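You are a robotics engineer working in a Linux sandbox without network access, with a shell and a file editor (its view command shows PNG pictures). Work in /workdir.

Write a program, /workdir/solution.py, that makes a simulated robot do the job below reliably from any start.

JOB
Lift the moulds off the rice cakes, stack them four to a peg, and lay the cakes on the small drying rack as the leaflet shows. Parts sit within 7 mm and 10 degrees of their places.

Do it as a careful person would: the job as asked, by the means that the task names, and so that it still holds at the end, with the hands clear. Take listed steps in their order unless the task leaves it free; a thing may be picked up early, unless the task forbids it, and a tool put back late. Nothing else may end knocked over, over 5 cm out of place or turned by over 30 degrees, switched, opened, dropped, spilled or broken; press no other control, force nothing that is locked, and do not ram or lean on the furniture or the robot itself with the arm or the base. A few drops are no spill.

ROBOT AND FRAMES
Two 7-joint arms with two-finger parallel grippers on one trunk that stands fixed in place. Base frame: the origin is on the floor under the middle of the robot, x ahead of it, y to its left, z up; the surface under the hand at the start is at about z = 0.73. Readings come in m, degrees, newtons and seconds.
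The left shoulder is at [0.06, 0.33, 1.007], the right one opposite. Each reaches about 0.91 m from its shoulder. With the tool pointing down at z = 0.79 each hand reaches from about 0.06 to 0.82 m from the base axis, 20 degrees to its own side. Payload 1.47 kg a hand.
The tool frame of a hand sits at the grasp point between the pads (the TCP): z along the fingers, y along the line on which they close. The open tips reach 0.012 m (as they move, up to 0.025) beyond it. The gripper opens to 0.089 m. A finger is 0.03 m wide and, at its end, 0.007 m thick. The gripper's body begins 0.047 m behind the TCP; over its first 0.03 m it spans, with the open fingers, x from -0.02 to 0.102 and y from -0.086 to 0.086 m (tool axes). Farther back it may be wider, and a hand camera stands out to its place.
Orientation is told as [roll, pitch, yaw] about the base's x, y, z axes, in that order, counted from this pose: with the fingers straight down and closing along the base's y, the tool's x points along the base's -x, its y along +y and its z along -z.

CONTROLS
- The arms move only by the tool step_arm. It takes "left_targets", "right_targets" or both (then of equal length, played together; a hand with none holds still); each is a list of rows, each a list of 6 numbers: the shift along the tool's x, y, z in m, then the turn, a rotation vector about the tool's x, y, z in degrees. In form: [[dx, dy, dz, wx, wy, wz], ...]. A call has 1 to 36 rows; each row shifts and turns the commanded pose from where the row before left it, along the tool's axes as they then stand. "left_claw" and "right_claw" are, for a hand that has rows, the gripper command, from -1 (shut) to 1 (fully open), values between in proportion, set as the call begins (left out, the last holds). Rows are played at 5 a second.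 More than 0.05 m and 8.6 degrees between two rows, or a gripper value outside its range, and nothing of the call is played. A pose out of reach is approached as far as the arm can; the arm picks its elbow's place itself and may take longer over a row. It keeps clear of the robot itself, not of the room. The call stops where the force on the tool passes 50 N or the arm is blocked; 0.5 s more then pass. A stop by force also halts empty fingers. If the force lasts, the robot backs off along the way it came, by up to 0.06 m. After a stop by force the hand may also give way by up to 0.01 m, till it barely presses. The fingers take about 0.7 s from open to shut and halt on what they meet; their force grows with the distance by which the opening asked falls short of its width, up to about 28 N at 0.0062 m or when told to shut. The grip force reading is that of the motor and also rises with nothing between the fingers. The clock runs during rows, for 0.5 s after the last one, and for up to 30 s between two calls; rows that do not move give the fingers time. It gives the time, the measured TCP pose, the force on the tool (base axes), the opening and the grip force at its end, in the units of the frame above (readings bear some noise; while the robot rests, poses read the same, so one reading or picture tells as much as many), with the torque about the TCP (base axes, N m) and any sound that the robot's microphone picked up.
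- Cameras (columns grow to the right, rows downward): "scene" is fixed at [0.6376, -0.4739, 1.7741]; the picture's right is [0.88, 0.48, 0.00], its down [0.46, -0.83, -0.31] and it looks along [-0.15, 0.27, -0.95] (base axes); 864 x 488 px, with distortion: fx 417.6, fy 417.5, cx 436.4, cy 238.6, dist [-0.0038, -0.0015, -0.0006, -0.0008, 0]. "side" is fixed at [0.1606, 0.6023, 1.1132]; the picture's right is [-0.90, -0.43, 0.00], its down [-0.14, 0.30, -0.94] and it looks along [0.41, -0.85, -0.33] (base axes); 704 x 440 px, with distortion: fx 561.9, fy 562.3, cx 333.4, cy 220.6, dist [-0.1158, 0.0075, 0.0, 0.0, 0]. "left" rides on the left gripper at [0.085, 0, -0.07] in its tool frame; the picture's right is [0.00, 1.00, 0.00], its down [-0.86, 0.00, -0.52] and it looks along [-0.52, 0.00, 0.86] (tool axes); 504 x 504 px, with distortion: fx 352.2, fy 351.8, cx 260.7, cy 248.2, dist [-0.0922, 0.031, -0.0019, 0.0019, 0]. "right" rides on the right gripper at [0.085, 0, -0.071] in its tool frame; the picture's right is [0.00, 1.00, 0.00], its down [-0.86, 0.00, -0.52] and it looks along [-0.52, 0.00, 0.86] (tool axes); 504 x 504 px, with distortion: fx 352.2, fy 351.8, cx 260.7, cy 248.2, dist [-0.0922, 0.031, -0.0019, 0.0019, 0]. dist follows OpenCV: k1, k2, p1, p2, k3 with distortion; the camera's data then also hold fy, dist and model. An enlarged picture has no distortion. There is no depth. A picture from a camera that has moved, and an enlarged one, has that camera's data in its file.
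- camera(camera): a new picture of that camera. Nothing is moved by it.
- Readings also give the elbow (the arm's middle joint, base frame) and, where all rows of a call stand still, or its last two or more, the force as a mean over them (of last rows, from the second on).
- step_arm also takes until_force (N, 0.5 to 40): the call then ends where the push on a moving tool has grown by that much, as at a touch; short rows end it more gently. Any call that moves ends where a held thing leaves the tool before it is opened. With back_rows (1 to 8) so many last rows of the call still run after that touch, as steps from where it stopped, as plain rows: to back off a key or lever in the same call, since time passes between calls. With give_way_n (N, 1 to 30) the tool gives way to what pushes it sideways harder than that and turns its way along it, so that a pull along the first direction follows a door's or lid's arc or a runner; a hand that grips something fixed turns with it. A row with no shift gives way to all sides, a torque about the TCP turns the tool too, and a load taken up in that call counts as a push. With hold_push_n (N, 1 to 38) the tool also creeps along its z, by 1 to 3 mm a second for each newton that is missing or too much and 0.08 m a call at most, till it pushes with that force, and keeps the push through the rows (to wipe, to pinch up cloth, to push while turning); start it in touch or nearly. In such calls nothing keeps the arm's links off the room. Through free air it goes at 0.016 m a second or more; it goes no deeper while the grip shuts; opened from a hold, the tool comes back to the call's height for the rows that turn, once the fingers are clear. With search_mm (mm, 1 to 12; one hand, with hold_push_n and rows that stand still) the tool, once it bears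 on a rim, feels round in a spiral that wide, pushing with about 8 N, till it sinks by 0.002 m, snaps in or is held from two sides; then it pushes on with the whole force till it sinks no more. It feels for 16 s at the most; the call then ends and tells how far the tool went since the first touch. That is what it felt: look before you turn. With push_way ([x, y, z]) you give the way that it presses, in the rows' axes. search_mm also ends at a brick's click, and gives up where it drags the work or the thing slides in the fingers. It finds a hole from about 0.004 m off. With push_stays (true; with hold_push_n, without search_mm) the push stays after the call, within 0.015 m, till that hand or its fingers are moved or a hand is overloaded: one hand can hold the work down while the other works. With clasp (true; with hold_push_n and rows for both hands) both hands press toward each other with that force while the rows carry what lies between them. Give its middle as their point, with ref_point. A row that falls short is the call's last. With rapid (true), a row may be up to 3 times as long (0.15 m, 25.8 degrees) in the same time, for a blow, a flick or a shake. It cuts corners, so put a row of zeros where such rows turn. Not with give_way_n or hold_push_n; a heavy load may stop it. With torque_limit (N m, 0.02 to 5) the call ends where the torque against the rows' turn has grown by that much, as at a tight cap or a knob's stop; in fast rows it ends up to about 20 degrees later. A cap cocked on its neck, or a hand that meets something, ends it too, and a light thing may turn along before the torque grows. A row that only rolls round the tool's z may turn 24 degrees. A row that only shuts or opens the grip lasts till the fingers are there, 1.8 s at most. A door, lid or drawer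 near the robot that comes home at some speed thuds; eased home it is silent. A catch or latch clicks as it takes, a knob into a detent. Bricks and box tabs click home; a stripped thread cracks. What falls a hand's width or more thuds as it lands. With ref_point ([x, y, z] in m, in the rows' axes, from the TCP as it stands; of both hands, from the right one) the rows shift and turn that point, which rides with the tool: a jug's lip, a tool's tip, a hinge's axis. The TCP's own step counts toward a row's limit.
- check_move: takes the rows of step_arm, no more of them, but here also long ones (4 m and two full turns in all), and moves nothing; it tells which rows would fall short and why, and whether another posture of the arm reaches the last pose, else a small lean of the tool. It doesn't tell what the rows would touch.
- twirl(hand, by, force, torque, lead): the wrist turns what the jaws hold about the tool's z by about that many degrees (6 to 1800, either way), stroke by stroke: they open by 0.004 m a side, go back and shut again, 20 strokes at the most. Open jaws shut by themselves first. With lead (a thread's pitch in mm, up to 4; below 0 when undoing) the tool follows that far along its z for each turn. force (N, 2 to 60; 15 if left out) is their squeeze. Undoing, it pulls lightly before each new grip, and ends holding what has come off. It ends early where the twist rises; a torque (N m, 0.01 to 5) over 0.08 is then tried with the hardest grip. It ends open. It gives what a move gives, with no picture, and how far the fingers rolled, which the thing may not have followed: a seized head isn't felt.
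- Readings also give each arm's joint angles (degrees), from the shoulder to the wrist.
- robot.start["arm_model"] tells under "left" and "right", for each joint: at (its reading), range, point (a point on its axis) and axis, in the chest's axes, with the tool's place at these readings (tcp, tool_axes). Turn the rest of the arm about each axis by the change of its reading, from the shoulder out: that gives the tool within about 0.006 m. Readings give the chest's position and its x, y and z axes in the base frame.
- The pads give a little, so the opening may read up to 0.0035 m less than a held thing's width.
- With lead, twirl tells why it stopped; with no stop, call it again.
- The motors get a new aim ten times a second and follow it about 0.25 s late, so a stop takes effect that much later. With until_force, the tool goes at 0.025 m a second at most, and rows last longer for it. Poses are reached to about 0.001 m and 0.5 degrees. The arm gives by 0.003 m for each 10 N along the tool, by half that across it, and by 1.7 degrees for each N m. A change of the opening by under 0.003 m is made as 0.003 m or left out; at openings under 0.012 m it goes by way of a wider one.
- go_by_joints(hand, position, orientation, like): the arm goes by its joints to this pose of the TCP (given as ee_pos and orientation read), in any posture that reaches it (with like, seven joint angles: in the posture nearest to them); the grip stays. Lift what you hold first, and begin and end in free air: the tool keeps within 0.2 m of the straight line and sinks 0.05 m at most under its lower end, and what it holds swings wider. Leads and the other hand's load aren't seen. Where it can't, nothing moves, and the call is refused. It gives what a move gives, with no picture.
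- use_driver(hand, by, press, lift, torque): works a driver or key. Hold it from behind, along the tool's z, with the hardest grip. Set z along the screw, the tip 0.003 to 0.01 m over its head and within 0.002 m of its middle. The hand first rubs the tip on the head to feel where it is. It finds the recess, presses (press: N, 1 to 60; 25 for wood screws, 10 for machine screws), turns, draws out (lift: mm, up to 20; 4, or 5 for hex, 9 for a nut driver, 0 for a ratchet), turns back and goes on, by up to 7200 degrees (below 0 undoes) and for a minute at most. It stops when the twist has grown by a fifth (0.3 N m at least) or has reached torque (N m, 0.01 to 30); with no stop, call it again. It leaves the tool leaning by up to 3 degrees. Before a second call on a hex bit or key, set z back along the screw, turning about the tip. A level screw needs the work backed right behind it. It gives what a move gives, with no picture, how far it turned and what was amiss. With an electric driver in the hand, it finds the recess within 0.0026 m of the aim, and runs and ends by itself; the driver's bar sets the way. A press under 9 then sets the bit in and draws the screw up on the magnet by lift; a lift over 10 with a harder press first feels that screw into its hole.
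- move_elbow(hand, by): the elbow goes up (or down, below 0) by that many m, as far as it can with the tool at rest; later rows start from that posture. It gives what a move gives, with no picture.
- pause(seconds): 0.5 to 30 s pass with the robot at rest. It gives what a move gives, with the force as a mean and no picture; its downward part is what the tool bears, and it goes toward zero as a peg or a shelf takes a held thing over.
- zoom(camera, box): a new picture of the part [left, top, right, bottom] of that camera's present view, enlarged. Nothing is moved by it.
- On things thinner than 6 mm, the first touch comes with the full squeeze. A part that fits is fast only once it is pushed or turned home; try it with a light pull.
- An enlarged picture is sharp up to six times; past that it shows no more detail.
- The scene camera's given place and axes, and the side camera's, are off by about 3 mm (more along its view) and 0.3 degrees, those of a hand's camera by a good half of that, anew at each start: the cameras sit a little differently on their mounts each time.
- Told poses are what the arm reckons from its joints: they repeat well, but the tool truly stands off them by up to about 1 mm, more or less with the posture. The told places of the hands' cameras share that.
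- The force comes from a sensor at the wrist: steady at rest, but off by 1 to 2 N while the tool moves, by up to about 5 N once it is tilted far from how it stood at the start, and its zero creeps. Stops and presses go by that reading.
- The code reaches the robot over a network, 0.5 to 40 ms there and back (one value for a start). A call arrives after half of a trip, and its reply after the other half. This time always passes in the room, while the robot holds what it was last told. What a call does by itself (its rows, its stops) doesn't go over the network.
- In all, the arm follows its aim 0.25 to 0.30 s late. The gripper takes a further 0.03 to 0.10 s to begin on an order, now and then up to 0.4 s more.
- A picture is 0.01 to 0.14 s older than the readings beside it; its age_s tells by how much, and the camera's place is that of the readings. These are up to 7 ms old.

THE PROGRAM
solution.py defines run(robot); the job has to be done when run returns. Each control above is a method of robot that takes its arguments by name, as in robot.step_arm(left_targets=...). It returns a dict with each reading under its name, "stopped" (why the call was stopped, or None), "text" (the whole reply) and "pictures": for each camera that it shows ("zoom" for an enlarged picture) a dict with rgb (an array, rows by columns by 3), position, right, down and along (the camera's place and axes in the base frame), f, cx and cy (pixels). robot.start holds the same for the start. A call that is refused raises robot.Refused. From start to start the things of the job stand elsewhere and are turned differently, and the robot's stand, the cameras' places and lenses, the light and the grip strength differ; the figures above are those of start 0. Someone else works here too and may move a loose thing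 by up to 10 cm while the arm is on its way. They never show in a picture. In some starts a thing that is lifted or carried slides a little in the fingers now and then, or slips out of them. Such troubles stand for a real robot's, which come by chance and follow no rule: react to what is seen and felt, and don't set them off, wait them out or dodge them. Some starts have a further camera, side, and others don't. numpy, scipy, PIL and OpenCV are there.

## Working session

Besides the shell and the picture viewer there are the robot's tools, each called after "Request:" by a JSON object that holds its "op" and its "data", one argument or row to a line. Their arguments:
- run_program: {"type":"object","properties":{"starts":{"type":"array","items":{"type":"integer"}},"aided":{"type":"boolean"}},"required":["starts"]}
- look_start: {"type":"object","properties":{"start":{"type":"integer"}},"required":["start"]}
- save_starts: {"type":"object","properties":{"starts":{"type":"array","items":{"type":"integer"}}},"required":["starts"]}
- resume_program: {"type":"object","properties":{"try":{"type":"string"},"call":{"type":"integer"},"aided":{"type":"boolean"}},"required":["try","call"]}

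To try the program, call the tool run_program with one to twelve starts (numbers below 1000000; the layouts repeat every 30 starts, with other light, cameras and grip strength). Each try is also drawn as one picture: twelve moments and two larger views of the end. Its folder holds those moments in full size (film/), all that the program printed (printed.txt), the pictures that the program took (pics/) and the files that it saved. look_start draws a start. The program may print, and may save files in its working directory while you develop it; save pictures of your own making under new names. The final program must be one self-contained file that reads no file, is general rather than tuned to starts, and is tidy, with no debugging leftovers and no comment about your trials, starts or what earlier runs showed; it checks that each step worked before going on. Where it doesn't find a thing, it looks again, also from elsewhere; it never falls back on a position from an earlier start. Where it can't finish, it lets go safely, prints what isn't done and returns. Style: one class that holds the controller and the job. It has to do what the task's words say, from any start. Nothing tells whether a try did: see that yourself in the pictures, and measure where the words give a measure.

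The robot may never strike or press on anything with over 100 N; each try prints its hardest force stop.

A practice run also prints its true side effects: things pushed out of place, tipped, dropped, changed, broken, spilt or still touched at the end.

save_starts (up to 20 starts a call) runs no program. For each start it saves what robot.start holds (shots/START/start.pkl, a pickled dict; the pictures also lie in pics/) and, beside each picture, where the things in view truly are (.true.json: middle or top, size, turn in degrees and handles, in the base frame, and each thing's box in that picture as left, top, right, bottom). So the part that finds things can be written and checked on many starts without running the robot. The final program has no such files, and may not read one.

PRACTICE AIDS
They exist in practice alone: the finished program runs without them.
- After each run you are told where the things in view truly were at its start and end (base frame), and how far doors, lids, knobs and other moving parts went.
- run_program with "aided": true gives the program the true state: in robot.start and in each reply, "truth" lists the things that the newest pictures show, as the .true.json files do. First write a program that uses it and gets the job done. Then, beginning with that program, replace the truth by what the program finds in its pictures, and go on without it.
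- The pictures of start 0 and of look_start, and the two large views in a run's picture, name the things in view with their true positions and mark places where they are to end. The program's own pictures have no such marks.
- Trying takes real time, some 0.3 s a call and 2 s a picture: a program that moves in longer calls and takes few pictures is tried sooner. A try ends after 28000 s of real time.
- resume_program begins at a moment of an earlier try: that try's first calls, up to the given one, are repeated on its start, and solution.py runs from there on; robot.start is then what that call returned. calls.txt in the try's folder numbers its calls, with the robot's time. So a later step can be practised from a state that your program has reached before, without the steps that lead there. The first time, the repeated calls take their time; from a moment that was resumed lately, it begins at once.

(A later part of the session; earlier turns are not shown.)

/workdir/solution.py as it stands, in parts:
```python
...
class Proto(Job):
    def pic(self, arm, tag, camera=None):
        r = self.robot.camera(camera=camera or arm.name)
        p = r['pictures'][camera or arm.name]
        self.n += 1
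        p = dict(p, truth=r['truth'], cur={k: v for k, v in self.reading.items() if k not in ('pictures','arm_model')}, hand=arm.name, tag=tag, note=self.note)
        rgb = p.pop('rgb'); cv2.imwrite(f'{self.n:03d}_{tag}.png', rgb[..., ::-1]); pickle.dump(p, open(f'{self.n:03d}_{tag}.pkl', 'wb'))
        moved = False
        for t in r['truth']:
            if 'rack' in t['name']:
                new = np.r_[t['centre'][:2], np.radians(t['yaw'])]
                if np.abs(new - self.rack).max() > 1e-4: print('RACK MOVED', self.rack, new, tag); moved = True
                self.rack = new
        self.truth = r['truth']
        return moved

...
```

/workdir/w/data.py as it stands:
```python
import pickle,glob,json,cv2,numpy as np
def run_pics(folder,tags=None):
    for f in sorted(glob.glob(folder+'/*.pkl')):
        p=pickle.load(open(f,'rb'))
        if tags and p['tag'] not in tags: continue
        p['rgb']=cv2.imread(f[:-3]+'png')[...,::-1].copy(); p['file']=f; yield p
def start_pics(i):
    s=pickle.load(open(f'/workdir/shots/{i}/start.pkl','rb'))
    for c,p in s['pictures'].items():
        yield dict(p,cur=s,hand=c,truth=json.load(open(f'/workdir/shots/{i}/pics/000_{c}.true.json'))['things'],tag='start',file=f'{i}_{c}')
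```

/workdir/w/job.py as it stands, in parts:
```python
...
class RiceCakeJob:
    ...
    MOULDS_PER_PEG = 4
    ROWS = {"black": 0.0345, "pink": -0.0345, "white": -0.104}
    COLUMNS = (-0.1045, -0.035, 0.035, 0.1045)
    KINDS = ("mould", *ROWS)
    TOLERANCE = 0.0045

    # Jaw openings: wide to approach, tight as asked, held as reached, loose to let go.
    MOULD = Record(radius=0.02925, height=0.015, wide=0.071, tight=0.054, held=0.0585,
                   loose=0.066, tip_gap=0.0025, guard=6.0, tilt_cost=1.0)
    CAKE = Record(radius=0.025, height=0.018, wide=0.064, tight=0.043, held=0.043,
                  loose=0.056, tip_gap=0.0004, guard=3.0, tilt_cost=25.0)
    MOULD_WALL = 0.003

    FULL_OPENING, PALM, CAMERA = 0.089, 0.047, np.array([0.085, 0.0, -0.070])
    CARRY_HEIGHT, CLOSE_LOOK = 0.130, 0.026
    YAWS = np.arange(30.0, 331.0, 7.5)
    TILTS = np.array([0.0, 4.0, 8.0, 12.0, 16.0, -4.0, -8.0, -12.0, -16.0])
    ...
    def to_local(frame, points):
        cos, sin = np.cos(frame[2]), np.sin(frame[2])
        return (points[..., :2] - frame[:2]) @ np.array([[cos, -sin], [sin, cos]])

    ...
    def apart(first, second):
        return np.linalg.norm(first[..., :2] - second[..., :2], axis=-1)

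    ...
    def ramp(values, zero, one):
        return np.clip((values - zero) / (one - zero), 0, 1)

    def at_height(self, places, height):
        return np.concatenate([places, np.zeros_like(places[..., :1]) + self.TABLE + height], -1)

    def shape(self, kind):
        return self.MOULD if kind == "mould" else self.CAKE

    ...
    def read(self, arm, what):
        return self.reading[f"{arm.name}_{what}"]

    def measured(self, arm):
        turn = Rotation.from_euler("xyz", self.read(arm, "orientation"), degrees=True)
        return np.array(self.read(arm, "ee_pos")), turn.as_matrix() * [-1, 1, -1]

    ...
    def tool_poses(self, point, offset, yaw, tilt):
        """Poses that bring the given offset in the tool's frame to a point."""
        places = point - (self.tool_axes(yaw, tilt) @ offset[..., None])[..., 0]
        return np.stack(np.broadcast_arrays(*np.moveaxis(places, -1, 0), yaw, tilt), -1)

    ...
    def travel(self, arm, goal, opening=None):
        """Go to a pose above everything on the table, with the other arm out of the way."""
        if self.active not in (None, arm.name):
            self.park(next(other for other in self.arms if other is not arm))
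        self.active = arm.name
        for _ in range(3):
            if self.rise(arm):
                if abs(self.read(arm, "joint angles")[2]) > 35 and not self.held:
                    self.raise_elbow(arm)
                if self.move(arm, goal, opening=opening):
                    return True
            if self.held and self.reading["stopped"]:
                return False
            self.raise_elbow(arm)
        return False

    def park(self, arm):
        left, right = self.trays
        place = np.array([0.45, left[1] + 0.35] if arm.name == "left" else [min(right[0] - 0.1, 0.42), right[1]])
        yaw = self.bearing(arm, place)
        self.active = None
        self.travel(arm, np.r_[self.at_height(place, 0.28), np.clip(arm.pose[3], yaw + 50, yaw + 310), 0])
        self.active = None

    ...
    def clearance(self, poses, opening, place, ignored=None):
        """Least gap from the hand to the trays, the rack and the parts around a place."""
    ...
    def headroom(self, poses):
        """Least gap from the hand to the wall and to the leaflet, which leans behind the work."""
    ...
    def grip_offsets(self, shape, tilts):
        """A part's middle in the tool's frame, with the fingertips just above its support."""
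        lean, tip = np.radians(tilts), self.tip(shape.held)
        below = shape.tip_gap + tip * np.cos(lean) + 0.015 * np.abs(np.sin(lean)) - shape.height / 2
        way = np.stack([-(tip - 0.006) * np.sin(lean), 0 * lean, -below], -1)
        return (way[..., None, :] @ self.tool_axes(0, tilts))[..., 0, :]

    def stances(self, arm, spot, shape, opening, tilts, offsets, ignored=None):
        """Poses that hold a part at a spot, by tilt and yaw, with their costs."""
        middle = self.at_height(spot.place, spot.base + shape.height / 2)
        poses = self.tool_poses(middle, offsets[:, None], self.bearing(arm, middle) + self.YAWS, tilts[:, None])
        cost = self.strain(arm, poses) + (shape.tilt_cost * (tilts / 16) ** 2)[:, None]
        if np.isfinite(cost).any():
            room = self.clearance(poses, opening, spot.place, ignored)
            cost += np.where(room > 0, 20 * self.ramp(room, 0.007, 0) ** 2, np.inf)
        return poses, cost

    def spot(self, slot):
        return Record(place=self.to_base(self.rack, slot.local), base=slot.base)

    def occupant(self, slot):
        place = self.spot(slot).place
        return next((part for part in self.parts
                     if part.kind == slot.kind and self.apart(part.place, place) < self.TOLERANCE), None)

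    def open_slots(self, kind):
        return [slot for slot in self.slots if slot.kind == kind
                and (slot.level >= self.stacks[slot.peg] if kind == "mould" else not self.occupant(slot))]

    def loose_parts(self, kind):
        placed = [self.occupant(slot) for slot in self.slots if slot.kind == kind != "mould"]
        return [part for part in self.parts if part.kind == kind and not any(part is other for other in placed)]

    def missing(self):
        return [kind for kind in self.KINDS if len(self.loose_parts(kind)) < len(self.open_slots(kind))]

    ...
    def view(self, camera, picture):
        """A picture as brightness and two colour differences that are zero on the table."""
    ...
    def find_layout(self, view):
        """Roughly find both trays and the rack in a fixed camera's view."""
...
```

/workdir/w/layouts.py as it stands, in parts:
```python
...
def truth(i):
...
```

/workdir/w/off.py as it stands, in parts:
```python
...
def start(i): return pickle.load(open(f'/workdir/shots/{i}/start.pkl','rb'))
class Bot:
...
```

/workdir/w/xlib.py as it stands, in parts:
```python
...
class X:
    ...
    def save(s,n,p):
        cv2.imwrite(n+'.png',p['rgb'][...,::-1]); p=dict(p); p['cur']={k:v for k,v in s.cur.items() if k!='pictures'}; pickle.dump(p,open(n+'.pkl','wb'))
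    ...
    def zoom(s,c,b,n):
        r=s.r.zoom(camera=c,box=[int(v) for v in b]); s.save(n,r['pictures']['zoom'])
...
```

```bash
        frames = sorted([self.rack, *self.trays], key=lambda frame: self.apart(frame, arm.pose))
        places = [arm.pose[:2]] + [frame[:2] for frame in frames]
        places += [frame[:2] + way for way in ((-0.17, 0), (0.15, 0), (0, 0.17), (0, -0.1)) for frame in frames]
        for count, place in enumerate(places):
            if not self.missing():
                return
            if count == 4 and "mould" in self.missing():
                for peg in range(len(self.PEGS)):
                    self.count_moulds(peg)
            if self.apart(place, self.rack) < 0.01:
                self.survey_rack()
            elif view := self.look_over(place, 0.31):
                self.update_parts(view)

    def inspect(self):
        """Measure everything on the rack afresh."""
        for peg in range(len(self.PEGS)):
            self.count_moulds(peg)
        self.parts = [part for part in self.parts if not self.on_rack(part.place)]
        for turn in (0.0, 120.0):
            self.survey_rack(turn)
            if not self.missing():
                return

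    def prepare(self):
        for camera in ("scene", "scene", "side"):
            if camera in self.robot.start["pictures"]:
                if self.find_layout(self.view(camera, self.robot.camera(camera=camera)["pictures"][camera])):
                    return all(self.survey_tray(index) for index in range(len(self.trays))) and self.survey_rack()
        return False

    def work(self):
        given_up, inspected = [], False
        for _ in range(self.MAX_TRANSFERS):
            if self.held:
                return
            if self.missing() != given_up:
                self.search()
                given_up = self.missing()
            route = next(filter(None, map(self.plan, self.KINDS)), None)
            if route:
                self.transfer(route)
            elif inspected:
                return
            else:
                self.inspect()
            inspected = not route

    def run(self):
        try:
            if self.prepare():
                self.work()
        except self.robot.Refused as refusal:
            print(f"The robot refused a call: {refusal}")
        if self.trays:
            for arm in self.arms:
                if arm.name == self.active:
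                    self.park(arm)
        undone = [f"{len(self.open_slots(kind))} {kind}" for kind in self.KINDS if self.open_slots(kind)]
        print("Not in place: " + ", ".join(undone) if undone else "All moulds are stacked and all cakes laid out.")


def run(robot):
    RiceCakeJob(robot).run()
E
python - <<'E'
s=open('/workdir/w/job.py').read()
s=s.replace("gaps = [np.maximum(height - self.RACK_TOP, frame) + np.inf * 0 if False else np.maximum(height - self.RACK_TOP, frame)]","gaps = [np.maximum(height - self.RACK_TOP, frame)]")
open('/workdir/w/job.py','w').write(s)
E
cat > w/off.py <<'E'
"""offline helpers for job.py"""
import sys; sys.path.insert(0,'/workdir/w')
import job,pickle,json,time,numpy as np,cv2
from job import RiceCakeJob as J, Record
from data import *
import layouts
np.set_printoptions(precision=3,suppress=True,linewidth=200)
def start(i): return pickle.load(open(f'/workdir/shots/{i}/start.pkl','rb'))
class Bot:
    class Refused(Exception): pass
    def __init__(s,st): s.start=st; s.pic=None
    def camera(s,camera): return dict(s.pic['cur'],pictures={camera:s.pic})
def rack_of(p):
    for t in p['truth']:
        if 'rack' in t['name']: return np.r_[t['centre'][:2], np.radians(t['yaw'])]
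def seen(j,p):
    j.robot.pic=p; return j.look([a for a in j.arms if a.name==p['hand']][0])
E
cat > w/u1.py <<'E'
from off import *
import collections
class P(J):
    def move(s,arm,*g,**k):
        for q in g:
            path=arm.pose+np.linspace(0,1,15)[:,None]*(q-arm.pose); s.minhead=min(s.minhead,s.headroom(path).min()); arm.pose=q
        return True
    def raise_elbow(s,a): pass
    def look(s,a): return Record()
    def hide_held(s,v): pass
for i in range(30):
    st=start(i); j=P(Bot(st)); T=layouts.truth(i); t0=time.time(); j.minhead=1
    ok=j.find_layout(j.view('scene',st['pictures']['scene'])); e=((j.rack[:2]-T['rack'][:2])*1000).round(),round((np.degrees(j.rack[2]-T['rack'][2])+180)%360-180)
    j.rack=T['rack']; j.borders[0]=(j.rack,j.RACK_HALF)
    j.parts=[Record(kind=k,shape=j.shape(k),place=p,base=.003,doubt=1) for k,p in T['cakes']+[('mould',p) for p in T['rings']]]
    lo=[j.look_over(j.trays[k][:2],.31,arms=[j.arms[k]]) is not None for k in(0,1)]+[j.look_over(j.rack[:2],.4) is not None]; out=[]
    while True:
        r=next(filter(None,map(j.plan,j.KINDS)),None)
        if not r: break
        j.travel(r.arm,j.raised(r.pose)); j.parts=[p for p in j.parts if p is not r.part]
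        j.held=Record(arm=r.arm,kind=r.part.kind,shape=r.part.shape,offset=j.grip_offsets(r.part.shape,r.pose[4]),tilt=r.pose[4])
        q=j.put_pose(j.spot(r.slot)); j.travel(r.arm,j.raised(q)); j.held=None
        out.append(f"{r.arm.name[0].upper() if r.arm.name=='left' else ''}{r.part.kind[0]}{r.pose[4]:.0f}".replace('0','') if r.pose[4] else r.part.kind[0] if r.arm.name=='right' else 'L'+r.part.kind[0])
        if r.cost>25: out[-1]+=f'({r.cost:.0f})'
        if r.part.kind=='mould':
            j.stacks[r.slot.peg]+=1
            if j.look_over(j.spot(r.slot).place,.205,0.,.14) is None: out[-1]+='!'
        else: r.part.place=j.spot(r.slot).place; r.part.base=.014; j.parts.append(r.part)
    print(i,ok,*e,all(lo),len(out),' '.join(out),f'head {j.minhead:.3f} {time.time()-t0:.0f}s',flush=True)
E
cd w; python u1.py
```

```text
0 True [ -6. -11.] 0 True 20 m m m-8 m4 m8 m16 m m16 b4 b Lb b8(33) p p p Lp8(37) w w-4 w4 w-8(30) head 0.020 6s
1 True [ 2. -3.] 0 True 20 m8 m8 m4 m4 m m4 m m-4 b b b b p p Lp p-4 w w w Lw-4 head -0.002 7s
2 True [-2. -9.] 0 True 20 m8 m8 m m-16 m m16 m m b b b b8(39) p p p Lp4 w w w Lw head 0.020 7s
3 True [-1. -2.] 0 True 20 m8 m12 m4 m4 m m m m-8 b b b b p p Lp p4 w w w w-4 head 0.001 7s
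4 True [ 2. -9.] 0 True 20 m4 Lm Lm Lm-16 m4 m-8 m Lm Lb b b b p p p-4 p-4 Lw Lw w w4 head 0.027 7s
5 True [-1. -4.] 0 True 20 m8 m8 m4 Lm4 Lm Lm12 m Lm Lb Lb b b p p Lp p-4 w w w Lw-4 head 0.012 7s
6 True [ 1. -1.] 0 True 20 m m4 m m-8 m m-8 m4 m8 b b b b p Lp p p4 w w w Lw-4 head 0.017 6s
7 True [ 1. -3.] 0 True 20 m m m Lm16 m12 Lm16 m12 Lm16 b Lb b Lb4 Lp Lp p p-4 Lw w w Lw-4 head 0.024 6s
8 True [-2. -7.] 1 True 20 m8 m8 m4 m16 m m16 m m b b b b12(46) p p p Lp-4 Lw w w w head 0.003 7s
9 True [ 1. -2.] 0 True 20 m m m m m-8 m-12 m4 m8 b b b b p p p p4 w w w w-4 head -0.012 6s
10 True [-0.  1.] 1 True 20 m m m16 m16 m m4 m m-8 b b b b p p p4 p w w w w head 0.019 7s
11 True [-4. -4.] -1 True 20 m12 m16 m m12 m m4 m m b b b b p p p Lp4 w w w Lw head -0.005 6s
12 True [ 6. -9.] 0 True 20 m8 m8 m4 m4 m-4 m-4 m4 m-12 b b b b p p p4 p-16(68) w w w w-16(71) head 0.017 6s
13 True [ 2. -6.] 0 True 20 m8 m8 m4 m4 m m m m b b b b p p p p-12(41) w w w Lw-8(28) head -0.008 7s
14 True [-1.  3.] 0 True 20 m8 m12 m4 m4 m m12 m m b b b b p p p p w w w w-4 head 0.010 7s
15 True [-4. -0.] 0 True 20 m12 m16 m4 m16 m m8 m m-4 b b b b4 p p Lp-4 p-4 w w w w head 0.020 7s
16 True [ 7. -1.] 0 True 20 m12 m12 m4 m4 m m m m-8 b b b b p p p Lp Lw w w-4(30) Lw-8(34) head 0.014 7s
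17 True [9. 4.] 0 True 20 m8 Lm8 m4 m8 m m m m b Lb Lb b p p Lp Lp Lw Lw w w-16(65) head 0.020 6s
18 True [ 6. -1.] 0 True 20 m8 m8 m m4 m m4 m m4 b b b b p Lp p p w w w w-4 head -0.016 6s
19 True [ 1. -5.] 0 True 20 m8 m12 m4 m8 m m4 m m b b b b p p p p4 w w w w head 0.019 7s
20 True [ 1. -2.] 0 True 20 m Lm Lm Lm Lm m4 m8 m12 b b Lb b Lp p p p-4 Lw w w w4 head 0.019 7s
21 True [0. 0.] 0 True 18 m m4 m-4 m-4 m(53) m m b b b Lb(56) Lp p p w w w w-8(35) head -0.008 9s
22 True [ 9. -6.] 0 True 20 Lm m8 m4 m4 m m m-8 Lm Lb b Lb b p p Lp p w w w Lw-16(73) head 0.016 7s
23 True [-2. -2.] 0 True 20 m8 m8 m12 Lm-16 Lm m4 m m b b b b p p p-4 p-4 w w Lw w head 0.015 7s
24 True [2. 4.] 0 True 20 m8 m8 m4 m4 m m m m b b b b p p Lp p w w w w-8(35) head 0.017 7s
25 True [-1. -2.] 0 True 20 m m m-4 m8 m-4 m12 m12 Lm-16 b b4 b b p p p4 p4 w w w w4 head 0.017 7s
26 True [-5.  3.] 1 True 20 m8 m16 m12 m4 m m-16 m m b b b4 b4 p p p p4 w w w w head 0.010 7s
27 True [ 7. -2.] 0 True 20 m8 m8 m4 m4 m m m m4 b b b b p p p p4 w w w Lw-4 head 0.014 7s
28 True [-1. -1.] 0 True 20 m8 m16 m-4 m4 m m4 m m b b b b p p p Lp-4 w w Lw w-4 head -0.011 7s
29 True [ 1. -1.] 0 True 20 m8 Lm-12 Lm4 m8 m4 m12 m m b b Lb b p p Lp p-4 w w w Lw-4 head -0.009 6s
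```

```bash
cd /workdir/w; cat > u2.py <<'E'
from off import *
for i in map(int,sys.argv[1:]):
    st=start(i); j=J(Bot(st)); T=layouts.truth(i)
    j.find_layout(j.view('scene',st['pictures']['scene'])); j.rack=T['rack']; j.borders[0]=(j.rack,j.RACK_HALF)
    j.parts=[Record(kind=k,shape=j.shape(k),place=p,base=.003,doubt=1) for k,p in T['cakes']+[('mould',p) for p in T['rings']]]
    print(i,j.rack[:2],np.degrees(j.rack[2]).round(),[t.round(2) for t in j.trays])
    D=lambda p:'/'.join(f"{j.apart(p,a.shoulder)*100:.0f}" for a in j.arms)
    for k in j.KINDS:
        sh=j.shape(k); off=j.grip_offsets(sh,j.TILTS[:1]); a=j.arms[1]
        def room(p):
            poses=j.tool_poses(j.at_height(p.place,p.base+sh.height/2),off[:,None],j.YAWS,j.TILTS[:1,None]); return j.clearance(poses,sh.wide,p.place).max()*1000
        print('  ',k,'parts',[D(p.place)+f' r{room(p):.0f}' for p in j.loose_parts(k)],'slots',[D(j.spot(s).place) for s in j.open_slots(k)[:4 if k!='mould' else 2]])
print(vars(j.arms[0]))
E
python u2.py 0 12 17 21 22
```

```text
0 [ 0.646 -0.18 ] 90.0 [array([ 0.56,  0.1 , -0.05]), array([ 0.61, -0.49, -0.13])]
   mould parts ['53/70 r8', '56/64 r18', '62/76 r-4', '64/71 r8', '95/57 r8', '102/58 r14', '101/65 r-4', '107/67 r7'] slots ['75/48', '65/52']
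   black parts ['53/70 r11', '64/71 r10', '102/58 r16', '101/65 r-2'] slots ['83/55', '78/56', '73/58', '68/61']
   pink parts ['49/58 r15', '62/76 r-2', '90/48 r11', '107/67 r11'] slots ['87/62', '83/63', '78/65', '74/67']
   white parts ['45/64 r8', '56/64 r19', '96/50 r12', '95/57 r11'] slots ['92/69', '88/70', '84/71', '80/74']
12 [ 0.631 -0.258] -88.0 [array([0.56, 0.04, 0.  ]), array([ 0.62, -0.57,  0.  ])]
   mould parts ['55/65 r8', '59/60 r16', '62/72 r8', '66/67 r14', '101/58 r8', '108/61 r15', '106/66 r8', '113/69 r13'] slots ['85/69', '95/68']
   black parts ['55/65 r11', '66/67 r15', '108/61 r16', '106/66 r11'] slots ['77/63', '82/61', '87/61', '92/61']
   pink parts ['51/53 r16', '62/72 r11', '96/50 r-5', '113/69 r15'] slots ['72/56', '77/55', '82/54', '88/54']
   white parts ['47/59 r-4', '59/60 r18', '104/53 r13', '101/58 r11'] slots ['67/49', '73/48', '78/47', '84/47']
17 [ 0.545 -0.159] -86.0 [array([ 0.55,  0.15, -0.08]), array([ 0.57, -0.49, -0.13])]
   mould parts ['50/71 r11', '52/64 r11', '58/77 r10', '60/70 r9', '93/52 r15', '100/53 r8', '99/60 r12', '105/62 r8'] slots ['72/64', '81/61']
   black parts ['50/71 r14', '60/70 r11', '100/53 r11', '99/60 r13'] slots ['64/58', '69/56', '74/54', '79/53']
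   pink parts ['44/59 r3', '58/77 r12', '88/43 r13', '105/62 r11'] slots ['59/52', '64/49', '69/47', '75/46']
   white parts ['41/66 r4', '52/64 r12', '95/45 r-5', '93/52 r17'] slots ['54/46', '60/43', '66/40', '72/39']
21 [ 0.39 -0.22] -175.0 [array([ 0.47,  0.17, -1.49]), array([ 0.4 , -0.53,  0.  ])]
   mould parts ['48/68 r13', '52/63 r6', '56/75 r-0', '59/70 r2', '88/36 r13', '96/41 r9', '92/44 r10', '100/48 r8'] slots ['77/41', '72/27']
   black parts ['48/68 r14', '59/70 r2', '96/41 r11', '92/44 r12'] slots ['72/45', '69/38', '66/31', '64/24']
   pink parts ['45/56 r7', '56/75 r0', '86/29 r9', '100/48 r11'] slots ['67/46', '63/39', '60/32', '57/26']
   white parts ['40/62 r15', '52/63 r9', '94/35 r-1', '88/36 r15'] slots ['61/48', '57/42', '53/36', '50/30']
22 [ 0.444 -0.115] -86.0 [array([0.44, 0.22, 0.13]), array([ 0.41, -0.48, -0.08])]
   mould parts ['36/71 r8', '40/64 r18', '45/76 r8', '47/70 r13', '84/36 r11', '92/39 r12', '89/45 r8', '96/47 r8'] slots ['61/57', '71/52']
   black parts ['36/71 r11', '47/70 r16', '92/39 r13', '89/45 r11'] slots ['53/52', '58/49', '64/46', '69/44']
   pink parts ['32/58 r16', '45/76 r11', '80/28 r3', '96/47 r11'] slots ['48/47', '54/43', '60/39', '66/37']
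   white parts ['28/66 r-4', '40/64 r20', '88/31 r4', '84/36 r12'] slots ['44/41', '50/37', '56/33', '63/31']
{'name': 'left', 'shoulder': array([0.06 , 0.33 , 1.007]), 'stretch': np.float64(0.6487882633140674), 'hand_length': np.float64(0.24688728000000001), 'wrist_offset': np.float64(0.07580449178117081), 'pose': array([0.462, 0.031, 1.018, 0.   , 0.   ]), 'axes': array([[-1.,  0., -0.],
       [-0.,  1., -0.],
       [-0.,  0., -1.]])}
```

```bash
cd /workdir/w; python - <<'E'
s=open('job.py').read()
s=s.replace("self.ramp(room, 0.007, 0) ** 2","self.ramp(room, 0.006, 0) ** 2").replace("guard=6.0, tilt_cost=1.0","guard=6.0, tilt_cost=4.0")
open('job.py','w').write(s)
s=open('off.py').read()
s+='''
def true_trays(T):
    out=[]
    for sg in (1,-1):
        P=np.array([p for k,p in T['cakes'] if sg*(p[1]-T['rack'][1])>0]); v=np.linalg.svd(P-P.mean(0))[2][0]; v*=np.sign(v[0]); out.append(np.r_[P.mean(0),np.arctan2(v[1],v[0])])
    return out
'''
open('off.py','w').write(s)
s=open('u1.py').read()
s=s.replace("j.borders[0]=(j.rack,j.RACK_HALF)","j.trays=true_trays(T); j.borders=[(j.rack,j.RACK_HALF)]+[(t,j.TRAY_HALF) for t in j.trays]").replace("print(i,ok,*e,all(lo)","print(i,all(lo)").replace(".replace('0','')","").replace("r.cost>25","r.cost>18")
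open('u1.py','w').write(s)
E
python u1.py
```

```text
0 True 20 m Lm Lm m Lm-4 m8 m4 Lm4 b b b Lb p p p Lp8 w4 w4 w4 w8(21) head 0.011 6s
1 True 20 m8 m4 m m4 m m m m4 b b b b p p p Lp Lw w w w head 0.017 6s
2 True 20 m4 m8 m4 m4 m m m m b b b b p p p Lp Lw w w w head 0.017 6s
3 True 20 m8 m8 m-4 m4 m m m m b b b b p p p Lp Lw w w w head -0.012 6s
4 True 20 m Lm Lm-8 m4 Lm m-4 m Lm8 Lb b b b p p p p Lw w Lw w4 head 0.035 7s
5 True 20 Lm-4 m8 m4 Lm4 Lm m m Lm Lb b b Lb Lp Lp p p w w w Lw head 0.013 7s
6 True 20 m m m m8 m m4 m4 m4 b b b b p p Lp p w Lw Lw w head 0.017 6s
7 True 20 m m4 m8 Lm16 m-4 Lm16 m12 Lm16 b b Lb Lb4 Lp Lp p p Lw Lw w w head 0.013 6s
8 True 20 m8 Lm-4 m4 m4 m m4 m m b b b b p p p Lp Lw w w w head 0.013 6s
9 True 20 m m m m8 m4 m8 m m8 b b b b p p p p4 w w w w head -0.021 6s
10 True 20 m m m4 m8 m4 m4 m m b b b b p p p p w w w w head 0.016 7s
11 True 20 m4 m8 m4 m4 m m4 m m b b b b p p p Lp w w w Lw head 0.008 6s
12 True 20 m8 m8 m4 m4 m m4 m m-4 b b b b p p p p4 w w w w head 0.014 6s
13 True 20 m4 m8 m4 m4 m m m m-4 b b b b p p p p w w w w head -0.018 7s
14 True 20 m8 m8 m8 m-8 m m m m b b b b p p p Lp Lw w w w head -0.000 7s
15 True 20 m8 m12 m8 m4 m m4 m m b b b b p p p Lp Lw w w w head 0.020 7s
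16 True 20 m8 m4 m-4 m8 m m m m b b b b p p p Lp Lw w w Lw head 0.008 7s
17 True 20 m8 Lm8 m4 m8 m m m m4 b Lb Lb b p p p Lp Lw Lw w w head 0.015 7s
18 True 20 m4 m8 m m4 m m-4 m m b b b b p p p Lp Lw w w w head -0.018 7s
19 True 20 Lm-4 m4 m4 m8 m m m m-4 b b b b p p p p w w Lw w head 0.017 7s
20 True 20 m m-4 m Lm-4 m4 m8 m4 m-4 b b b Lb Lp Lp p p w w Lw w4 head 0.018 7s
21 True 20 m m m4 Lm8 m m8 m m4 b b b Lb Lp Lp p p w w w Lw head -0.030 7s
22 True 20 m8 Lm-8 Lm Lm8 m4 m4 m m b Lb Lb b p p p Lp Lw Lw w w head 0.011 7s
23 True 20 m8 m8 m m4 m m8 m m b Lb Lb b p p p p w w Lw w head 0.013 7s
24 True 20 m8 m8 m m-4 m m m m-4 b b b b p p p Lp Lw w w w head 0.016 6s
25 True 20 m Lm Lm m m4 Lm-4 m4 m4 b b b b p p p Lp w w w w4 head 0.016 6s
26 True 20 m4 m8 m4 m4 m m4 m m b b b b p p p p w w w w head 0.017 6s
27 True 20 m8 m8 m4 m8 m m m m-4 b b b Lb Lp Lp p p w w w w head 0.012 6s
28 True 20 m8 m8 m m8 m m-4 m m b b b b p p p Lp w w w w head -0.011 7s
29 True 20 m8 Lm-8 m8 m4 m m4 m m b b b Lb Lp Lp p p w w w w head -0.009 6s
```

```bash
cd /workdir/w; df -h /workdir | tail -1; du -sh ../runs; python - <<'E'
s=open('job.py').read()
s=s.replace("""                if self.move(arm, goal, opening=opening):
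""","""                if self.move(arm, *self.detour(arm.pose, goal), goal, opening=opening):
""")
s=s.replace("""    def park(self, arm):""","""    def detour(self, start, goal):
        \"\"\"A waypoint nearer the robot, if the straight way would pass close to the leaflet.\"\"\"
        path = np.linspace(start, goal, 15)
        room = self.headroom(path)
        if room.min() > min(room[0], room[-1], 0.01) - 0.003:
            return []
        return [path[room.argmin()] + [room.min() - 0.04, 0, 0, 0, 0]]

    def park(self, arm):""")
open('job.py','w').write(s)
E
cat > dbg.py <<'E'

# ===== debug harness =====
import time, pickle, copy, traceback
np.set_printoptions(precision=3, suppress=True, linewidth=220)
LOG = open('log.txt', 'w', buffering=1)
def log(*a): print(*a, file=LOG)
class Debug(RiceCakeJob):
    n = 0; truth = []; depth = 0
    def move(self, arm, *g, **k):
        ok = super().move(arm, *g, **k); r = self.reading; place, _ = self.measured(arm)
        extra = [(q, r[q]) for q in r if not q.startswith(('left_', 'right_', 'chest', 'stopped')) and 'allow' not in q and q not in ('text', 'clock', 'pictures', 'truth')]
        log(f"    mv {arm.name[0]} t={r['clock']} {g[-1]} {'ok' if ok else 'SHORT'} err{((place - g[-1][:3]) * 1000).round(1)} F{self.read(arm, 'wrist_force')} w{self.read(arm, 'grip_width')} g{self.read(arm, 'grasp_force')} J{np.round(self.read(arm, 'joint angles')).astype(int)}", k, r['stopped'] or '', extra or '')
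        return ok
    def set_jaws(self, arm, o):
        super().set_jaws(arm, o); log(f"    jaws w{self.read(arm, 'grip_width')} g{self.read(arm, 'grasp_force')} F{self.read(arm, 'wrist_force')}")
    def look(self, arm):
        v = super().look(arm); self.n += 1; r = self.reading; p = dict(r['pictures'][arm.name]); rgb = p.pop('rgb')
        tag = traceback.extract_stack()[-2].name
        cv2.imwrite(f'{self.n:03d}_{tag}.jpg', rgb[..., ::-1], [cv2.IMWRITE_JPEG_QUALITY, 97, cv2.IMWRITE_JPEG_SAMPLING_FACTOR, cv2.IMWRITE_JPEG_SAMPLING_FACTOR_444])
        state = {k: getattr(self, k) for k in ('trays', 'borders', 'parts', 'casts', 'stacks', 'rack', 'held')}
        pickle.dump(dict(p, cur={k: x for k, x in r.items() if k not in ('pictures', 'arm_model')}, truth=r.get('truth'), hand=arm.name, tag=tag, state=state), open(f'{self.n:03d}_{tag}.pkl', 'wb'))
        note = ''
        if r.get('truth'):
            for t in r['truth']:
                c = np.array(t['centre'])
                if 'rack' in t['name']: self.true_rack = np.r_[c[:2], np.radians(t['yaw'])]
                elif np.linalg.norm(c - v.tcp) < 0.045 and self.held: note += f" true-in-hand {t['name'][:5]} {((c - v.tcp) @ v.tool * 1000).round(1)} tilt {t['tilt']}"
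        log(f'  look {self.n} {tag} {arm.name}' + note)
        return v
    def match(self, image, pattern, frame, turns, step):
        f, q = super().match(image, pattern, frame, turns, step); self.lastfit = q
        if pattern is self.weave: log(f'    weave fit {q:.2f} shift {((f[:2] - frame[:2]) * 1000).round(1)} {np.degrees(f[2] - frame[2]):.1f}')
        else: log(f'    outline {f} fit {q:.2f}')
        return f, q
    def update_parts(self, v):
        before = list(self.parts); super().update_parts(v)
        if self.weave is not None and not hasattr(self, 'saved'): self.saved = 1; np.save('weave.npy', self.weave)
        new = [p for p in self.parts if not any(p is q for q in before)]; gone = [p for p in before if not any(p is q for q in self.parts)]
        f = lambda L: ' '.join(f'{p.kind}{p.place}' for p in L)
        if new or gone: log('    parts', '+ ' + f(new) if new else '', '- ' + f(gone) if gone else '')
    def still_held(self, v):
        r = super().still_held(v)
        if not r: log('LOST', self.held.kind)
        return r
    def measure_held_mould(self, v):
        was = np.r_[self.held.offset * 1000, self.held.tilt].round(1); super().measure_held_mould(v); log('    in hand', was, '->', np.r_[self.held.offset * 1000, self.held.tilt].round(1))
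    def transfer(self, r):
        log(f'TRANSFER {r.part.kind} {r.part.place} {r.arm.name} cost {r.cost:.1f} pose {r.pose} slot {r.slot and r.slot.local} t={self.reading["clock"]}')
        super().transfer(r)
        if r.slot and r.slot.kind != 'mould':
            s = self.spot(r.slot).place; near = [p for p in self.parts if self.apart(p.place, s) < 0.03]
            true = [(self.to_local(self.true_rack, np.array(t['centre'])) - r.slot.local, t['tilt']) for t in self.reading.get('truth') or [] if 'cake' in t['name'] and self.apart(np.array(t['centre']), s) < 0.03]
            log('  RESULT seen', [((self.to_local(self.rack, p.place) - r.slot.local) * 1000).round(1) for p in near], 'true', [((e * 1000).round(1), t) for e, t in true])
def wrap(name):
    def f(self, *a, **k):
        if name in ('search', 'inspect', 'set_aside', 'survey_rack'): log(name.upper(), self.missing() if self.rack is not None else '')
        r = getattr(RiceCakeJob, name)(self, *a, **k); log(f'  {name} -> {r}', self.stacks if name == 'count_moulds' else ''); return r
    setattr(Debug, name, f)
for name in ('pick', 'deliver', 'count_moulds', 'search', 'inspect', 'set_aside', 'survey_rack', 'survey_tray', 'raise_elbow'): wrap(name)
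def run(robot):
    j = Debug(robot)
    if ZOOM: cv2.imwrite('leaf.png', robot.zoom(camera='scene', box=ZOOM)['pictures']['zoom']['rgb'][..., ::-1])
    try: j.run()
    except Exception: log(traceback.format_exc()); print(traceback.format_exc()[-600:])
    log('END', j.reading['clock'], [(s.kind[0], ((j.to_local(j.rack, p.place) - s.local) * 1000).round(1).tolist()) for s in j.slots if s.kind != 'mould' and (p := j.occupant(s))])
ZOOM = None
E
cat > mk.sh <<'E'
cd /workdir; cat w/job.py w/dbg.py > solution.py
E
sed -i "s/f'{self.n:03d}_{tag}.png'/XX/" dbg.py; sed -i "s#p\['rgb'\]=cv2.imread(f\[:-3\]+'png')#p['rgb']=cv2.imread(f[:-3]+('png' if os.path.exists(f[:-3]+'png') else 'jpg'))#; s/^import pickle,glob/import os,pickle,glob/" data.py; sh mk.sh; python u1.py | awk '{print $(NF-1)}' | tr '\n' ' '
```

```text
/dev/vda        252G  2.3G   79G   3% /
642M	../runs
0.011 0.017 0.017 0.007 0.035 0.013 0.017 0.013 0.013 0.004 0.016 0.008 0.014 0.007 0.017 0.020 0.008 0.015 0.014 0.017 0.018 0.009 0.011 0.013 0.016 0.016 0.017 0.012 0.007 0.016 
```

Request:
{"op": "run_program", "data": {
  "starts": [3],
  "aided": true
}}

```text
start 3: the program ran to its end; ended at 57 s after 31 calls; force stops 0; side effects: um ring3 is still touched; picture: runs/011_start3/film.png
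truly, at the start (base frame, m): small drying rack middle [0.589, -0.227, 0.776], turned -95.0 degrees; white rice cake middle [0.426, 0.126, 0.742], turned -91.0 degrees; pink rice cake middle [0.424, 0.04, 0.742], turned -24.0 degrees; black rice cake middle [0.511, 0.125, 0.742], turned 43.0 degrees; deep ring mould middle [0.511, 0.125, 0.74], turned -91.0 degrees; white rice cake middle [0.51, 0.039, 0.742], turned 110.0 degrees; deep ring mould middle [0.51, 0.039, 0.74], turned -91.0 degrees; pink rice cake middle [0.597, 0.124, 0.742], turned 177.0 degrees; deep ring mould middle [0.597, 0.124, 0.74], turned -91.0 degrees; black rice cake middle [0.596, 0.038, 0.742], turned -116.0 degrees; deep ring mould middle [0.596, 0.038, 0.74], turned -91.0 degrees; pink rice cake middle [0.465, -0.519, 0.742], turned -39.0 degrees; white rice cake middle [0.479, -0.604, 0.742], turned 28.0 degrees; white rice cake middle [0.55, -0.506, 0.742], turned 95.0 degrees; deep ring mould middle [0.55, -0.506, 0.74], turned -81.0 degrees; black rice cake middle [0.564, -0.59, 0.742], turned 162.0 degrees
truly, at the end (base frame, m): small drying rack middle [0.589, -0.227, 0.776], turned -95.0 degrees; white rice cake middle [0.426, 0.126, 0.742], turned -91.0 degrees; pink rice cake middle [0.424, 0.04, 0.742], turned -24.0 degrees; black rice cake middle [0.511, 0.125, 0.742], turned 43.0 degrees; deep ring mould middle [0.511, 0.125, 0.74], turned -91.0 degrees; white rice cake middle [0.51, 0.039, 0.742], turned 110.0 degrees; deep ring mould middle [0.51, 0.039, 0.74], turned -91.0 degrees; pink rice cake middle [0.597, 0.124, 0.742], turned 177.0 degrees; deep ring mould middle [0.597, 0.124, 0.74], turned -91.0 degrees; black rice cake middle [0.597, 0.038, 0.742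], turned -116.0 degrees; deep ring mould middle [0.419, -0.549, 0.991], turned -79.0 degrees; pink rice cake middle [0.465, -0.519, 0.742], turned -39.0 degrees; white rice cake middle [0.479, -0.604, 0.742], turned 28.0 degrees; white rice cake middle [0.55, -0.506, 0.742], turned 95.0 degrees; deep ring mould middle [0.55, -0.506, 0.74], turned -81.0 degrees; black rice cake middle [0.564, -0.59, 0.742], turned 162.0 degrees
Not in place: 8 mould, 4 black, 4 pink, 4 white
```

```bash
cd /workdir; cut -c1-230 runs/011_start3/log.txt | tail -50
```

```text
    mv l t=7.0 [ 0.45   0.432  1.01  64.636  0.   ] ok err[-0.8  0.1 -0.7] F[0.1, -0.1, 0.1] w0.0888 g0.1 J[   1  -15  -14  125   -4   70 -127] {'opening': None}  
  raise_elbow -> None 
    mv r t=10.2 [ 0.595 -0.516  0.941 36.495 24.   ] ok err[0.4 0.7 0.3] F[0.2, -0.3, -0.5] w0.0888 g0.1 J[-39  40  43  73 -40  97 147] {'opening': 0.089}  
  look 2 look_over right
    outline [ 0.557 -0.549  0.157] fit 0.59
    parts + black[ 0.562 -0.593] pink[ 0.65  -0.578] pink[ 0.463 -0.522] black[ 0.635 -0.493] white[ 0.477 -0.607] mould[ 0.563 -0.593] mould[ 0.648 -0.579] mould[ 0.549 -0.507] mould[ 0.635 -0.493] 
  survey_tray -> True 
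SURVEY_RACK ['white']
  raise_elbow -> None 
    mv r t=15.3 [ 0.598 -0.18   1.031 78.357 24.   ] ok err[-0.7 -0.1  0.1] F[0.1, -0.1, 0.0] w0.0888 g0.1 J[  4  32  32  67 -34 102 134] {'opening': 0.089}  
  look 3 look_over right
    outline [ 0.592 -0.229  4.643] fit 0.59
    outline [ 0.591 -0.23   4.625] fit 0.62
  survey_rack -> True 
SEARCH ['white']
    mv r t=18.5 [ 0.604 -0.132  0.941 83.027 24.   ] ok err[-1.  -0.   0.3] F[0.0, -0.1, 0.0] w0.0888 g0.0 J[  8  37  31  73 -36  92 137] {'opening': 0.089}  
  look 4 look_over right
SURVEY_RACK ['white']
    mv r t=20.9 [ 0.595 -0.181  1.031 85.599 24.   ] ok err[-0.6 -0.6  0.2] F[-0.1, -0.1, 0.0] w0.0888 g0.1 J[  1  28  34  73 -34  98 128] {'opening': 0.089}  
  look 5 look_over right
    outline [ 0.591 -0.23   4.643] fit 0.62
    outline [ 0.591 -0.23   4.625] fit 0.62
  survey_rack -> True 
    mv r t=25.1 [  0.483   0.122   0.941 124.911  24.   ] ok err[-1.7  0.2  0.8] F[0.1, 0.0, -0.1] w0.0888 g0.1 J[ 32  44  39  67 -46  92 126] {'opening': 0.089}  
  look 6 look_over right
  raise_elbow -> None 
    mv r t=31.8 [  0.528  -0.509   0.941 126.192  24.   ] ok err[-0.4 -0.1 -0.5] F[0.0, 0.2, 0.1] w0.0888 g0.0 J[  5  -4 -22 132 -28  35  57] {'opening': 0.089}  
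  look 7 look_over right
    parts + white[ 0.552 -0.509] 
  search -> None 
TRANSFER mould [0.601 0.037] right cost 7.1 pose [  0.599   0.039   0.76  139.155  12.   ] slot [0.07 0.11] t=31.8
    mv r t=37.1 [  0.599   0.039   0.86  139.155  12.   ] ok err[-0.1  0.  -0.4] F[0.0, -0.1, 0.1] w0.0708 g0.0 J[ 36  40   3  79 -16  60  87] {'opening': 0.071}  
  look 8 pick right
    mv r t=40.3 [  0.596   0.042   0.786 139.155  12.   ] ok err[ 0.  -0.2 -0.8] F[0.1, 0.0, 0.0] w0.0708 g0.1 J[ 37  46   2  81 -16  52  89] {'guard': None, 'step': 0.012}  
  look 9 pick right
    mv r t=43.4 [  0.596   0.042   0.76  139.155  12.   ] ok err[-0.1 -0.2 -0.5] F[0.0, 0.0, 0.0] w0.0708 g0.1 J[ 37  49   1  82 -17  49  90] {'guard': 3.0, 'step': 0.004}  
    mv r t=45.0 [  0.596   0.042   0.76  139.155  12.   ] ok err[-0.2 -0.1 -0.5] F[0.1, -0.1, 0.0] w0.0576 g16.6 J[ 37  49   1  81 -17  49  90] {'opening': 0.054}  
    jaws w0.0576 g16.3 F[0.0, 0.0, 0.0]
  pick -> True 
    mv r t=47.9 [  0.596   0.042   0.786 139.155  12.   ] ok err[ 0.3 -0.2 -0.2] F[-0.1, 0.1, -0.2] w0.0576 g16.5 J[ 37  46   1  81 -16  51  89] {'step': 0.008}  
    mv r t=49.5 [  0.596   0.042   0.86  139.155  12.   ] ok err[ 0.4 -0.1 -0.4] F[0.2, 0.0, -0.5] w0.0576 g16.1 J[ 37  40   2  79 -15  60  87] {}  
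    mv r t=52.5 [  0.691  -0.308   0.86  151.805  12.   ] ok err[-0.5 -1.1 -0.7] F[0.1, 0.0, -0.2] w0.0576 g16.8 J[ 4 30  0 97 -9 43 38] {'opening': None}  
  look 10 check_load right true-in-hand deep  [-0.7 -0.  19.6] tilt 0
    in hand [-0.8  0.  19.6 12. ] -> [ 1.6 -2.4 15.7 12.9]
    weave fit 0.81 shift [0.4 5. ] 0.0
  deliver -> False 
SET_ASIDE ['mould']
  set_aside -> None 
    mv r t=56.6 [  0.42   -0.549   1.01  151.805   0.   ] ok err[ 0.1 -0.1 -0.3] F[0.3, 0.1, -0.4] w0.0576 g16.6 J[-17 -11 -13 121  -3  70  -1] {'opening': None}  
END 56.6 []
```

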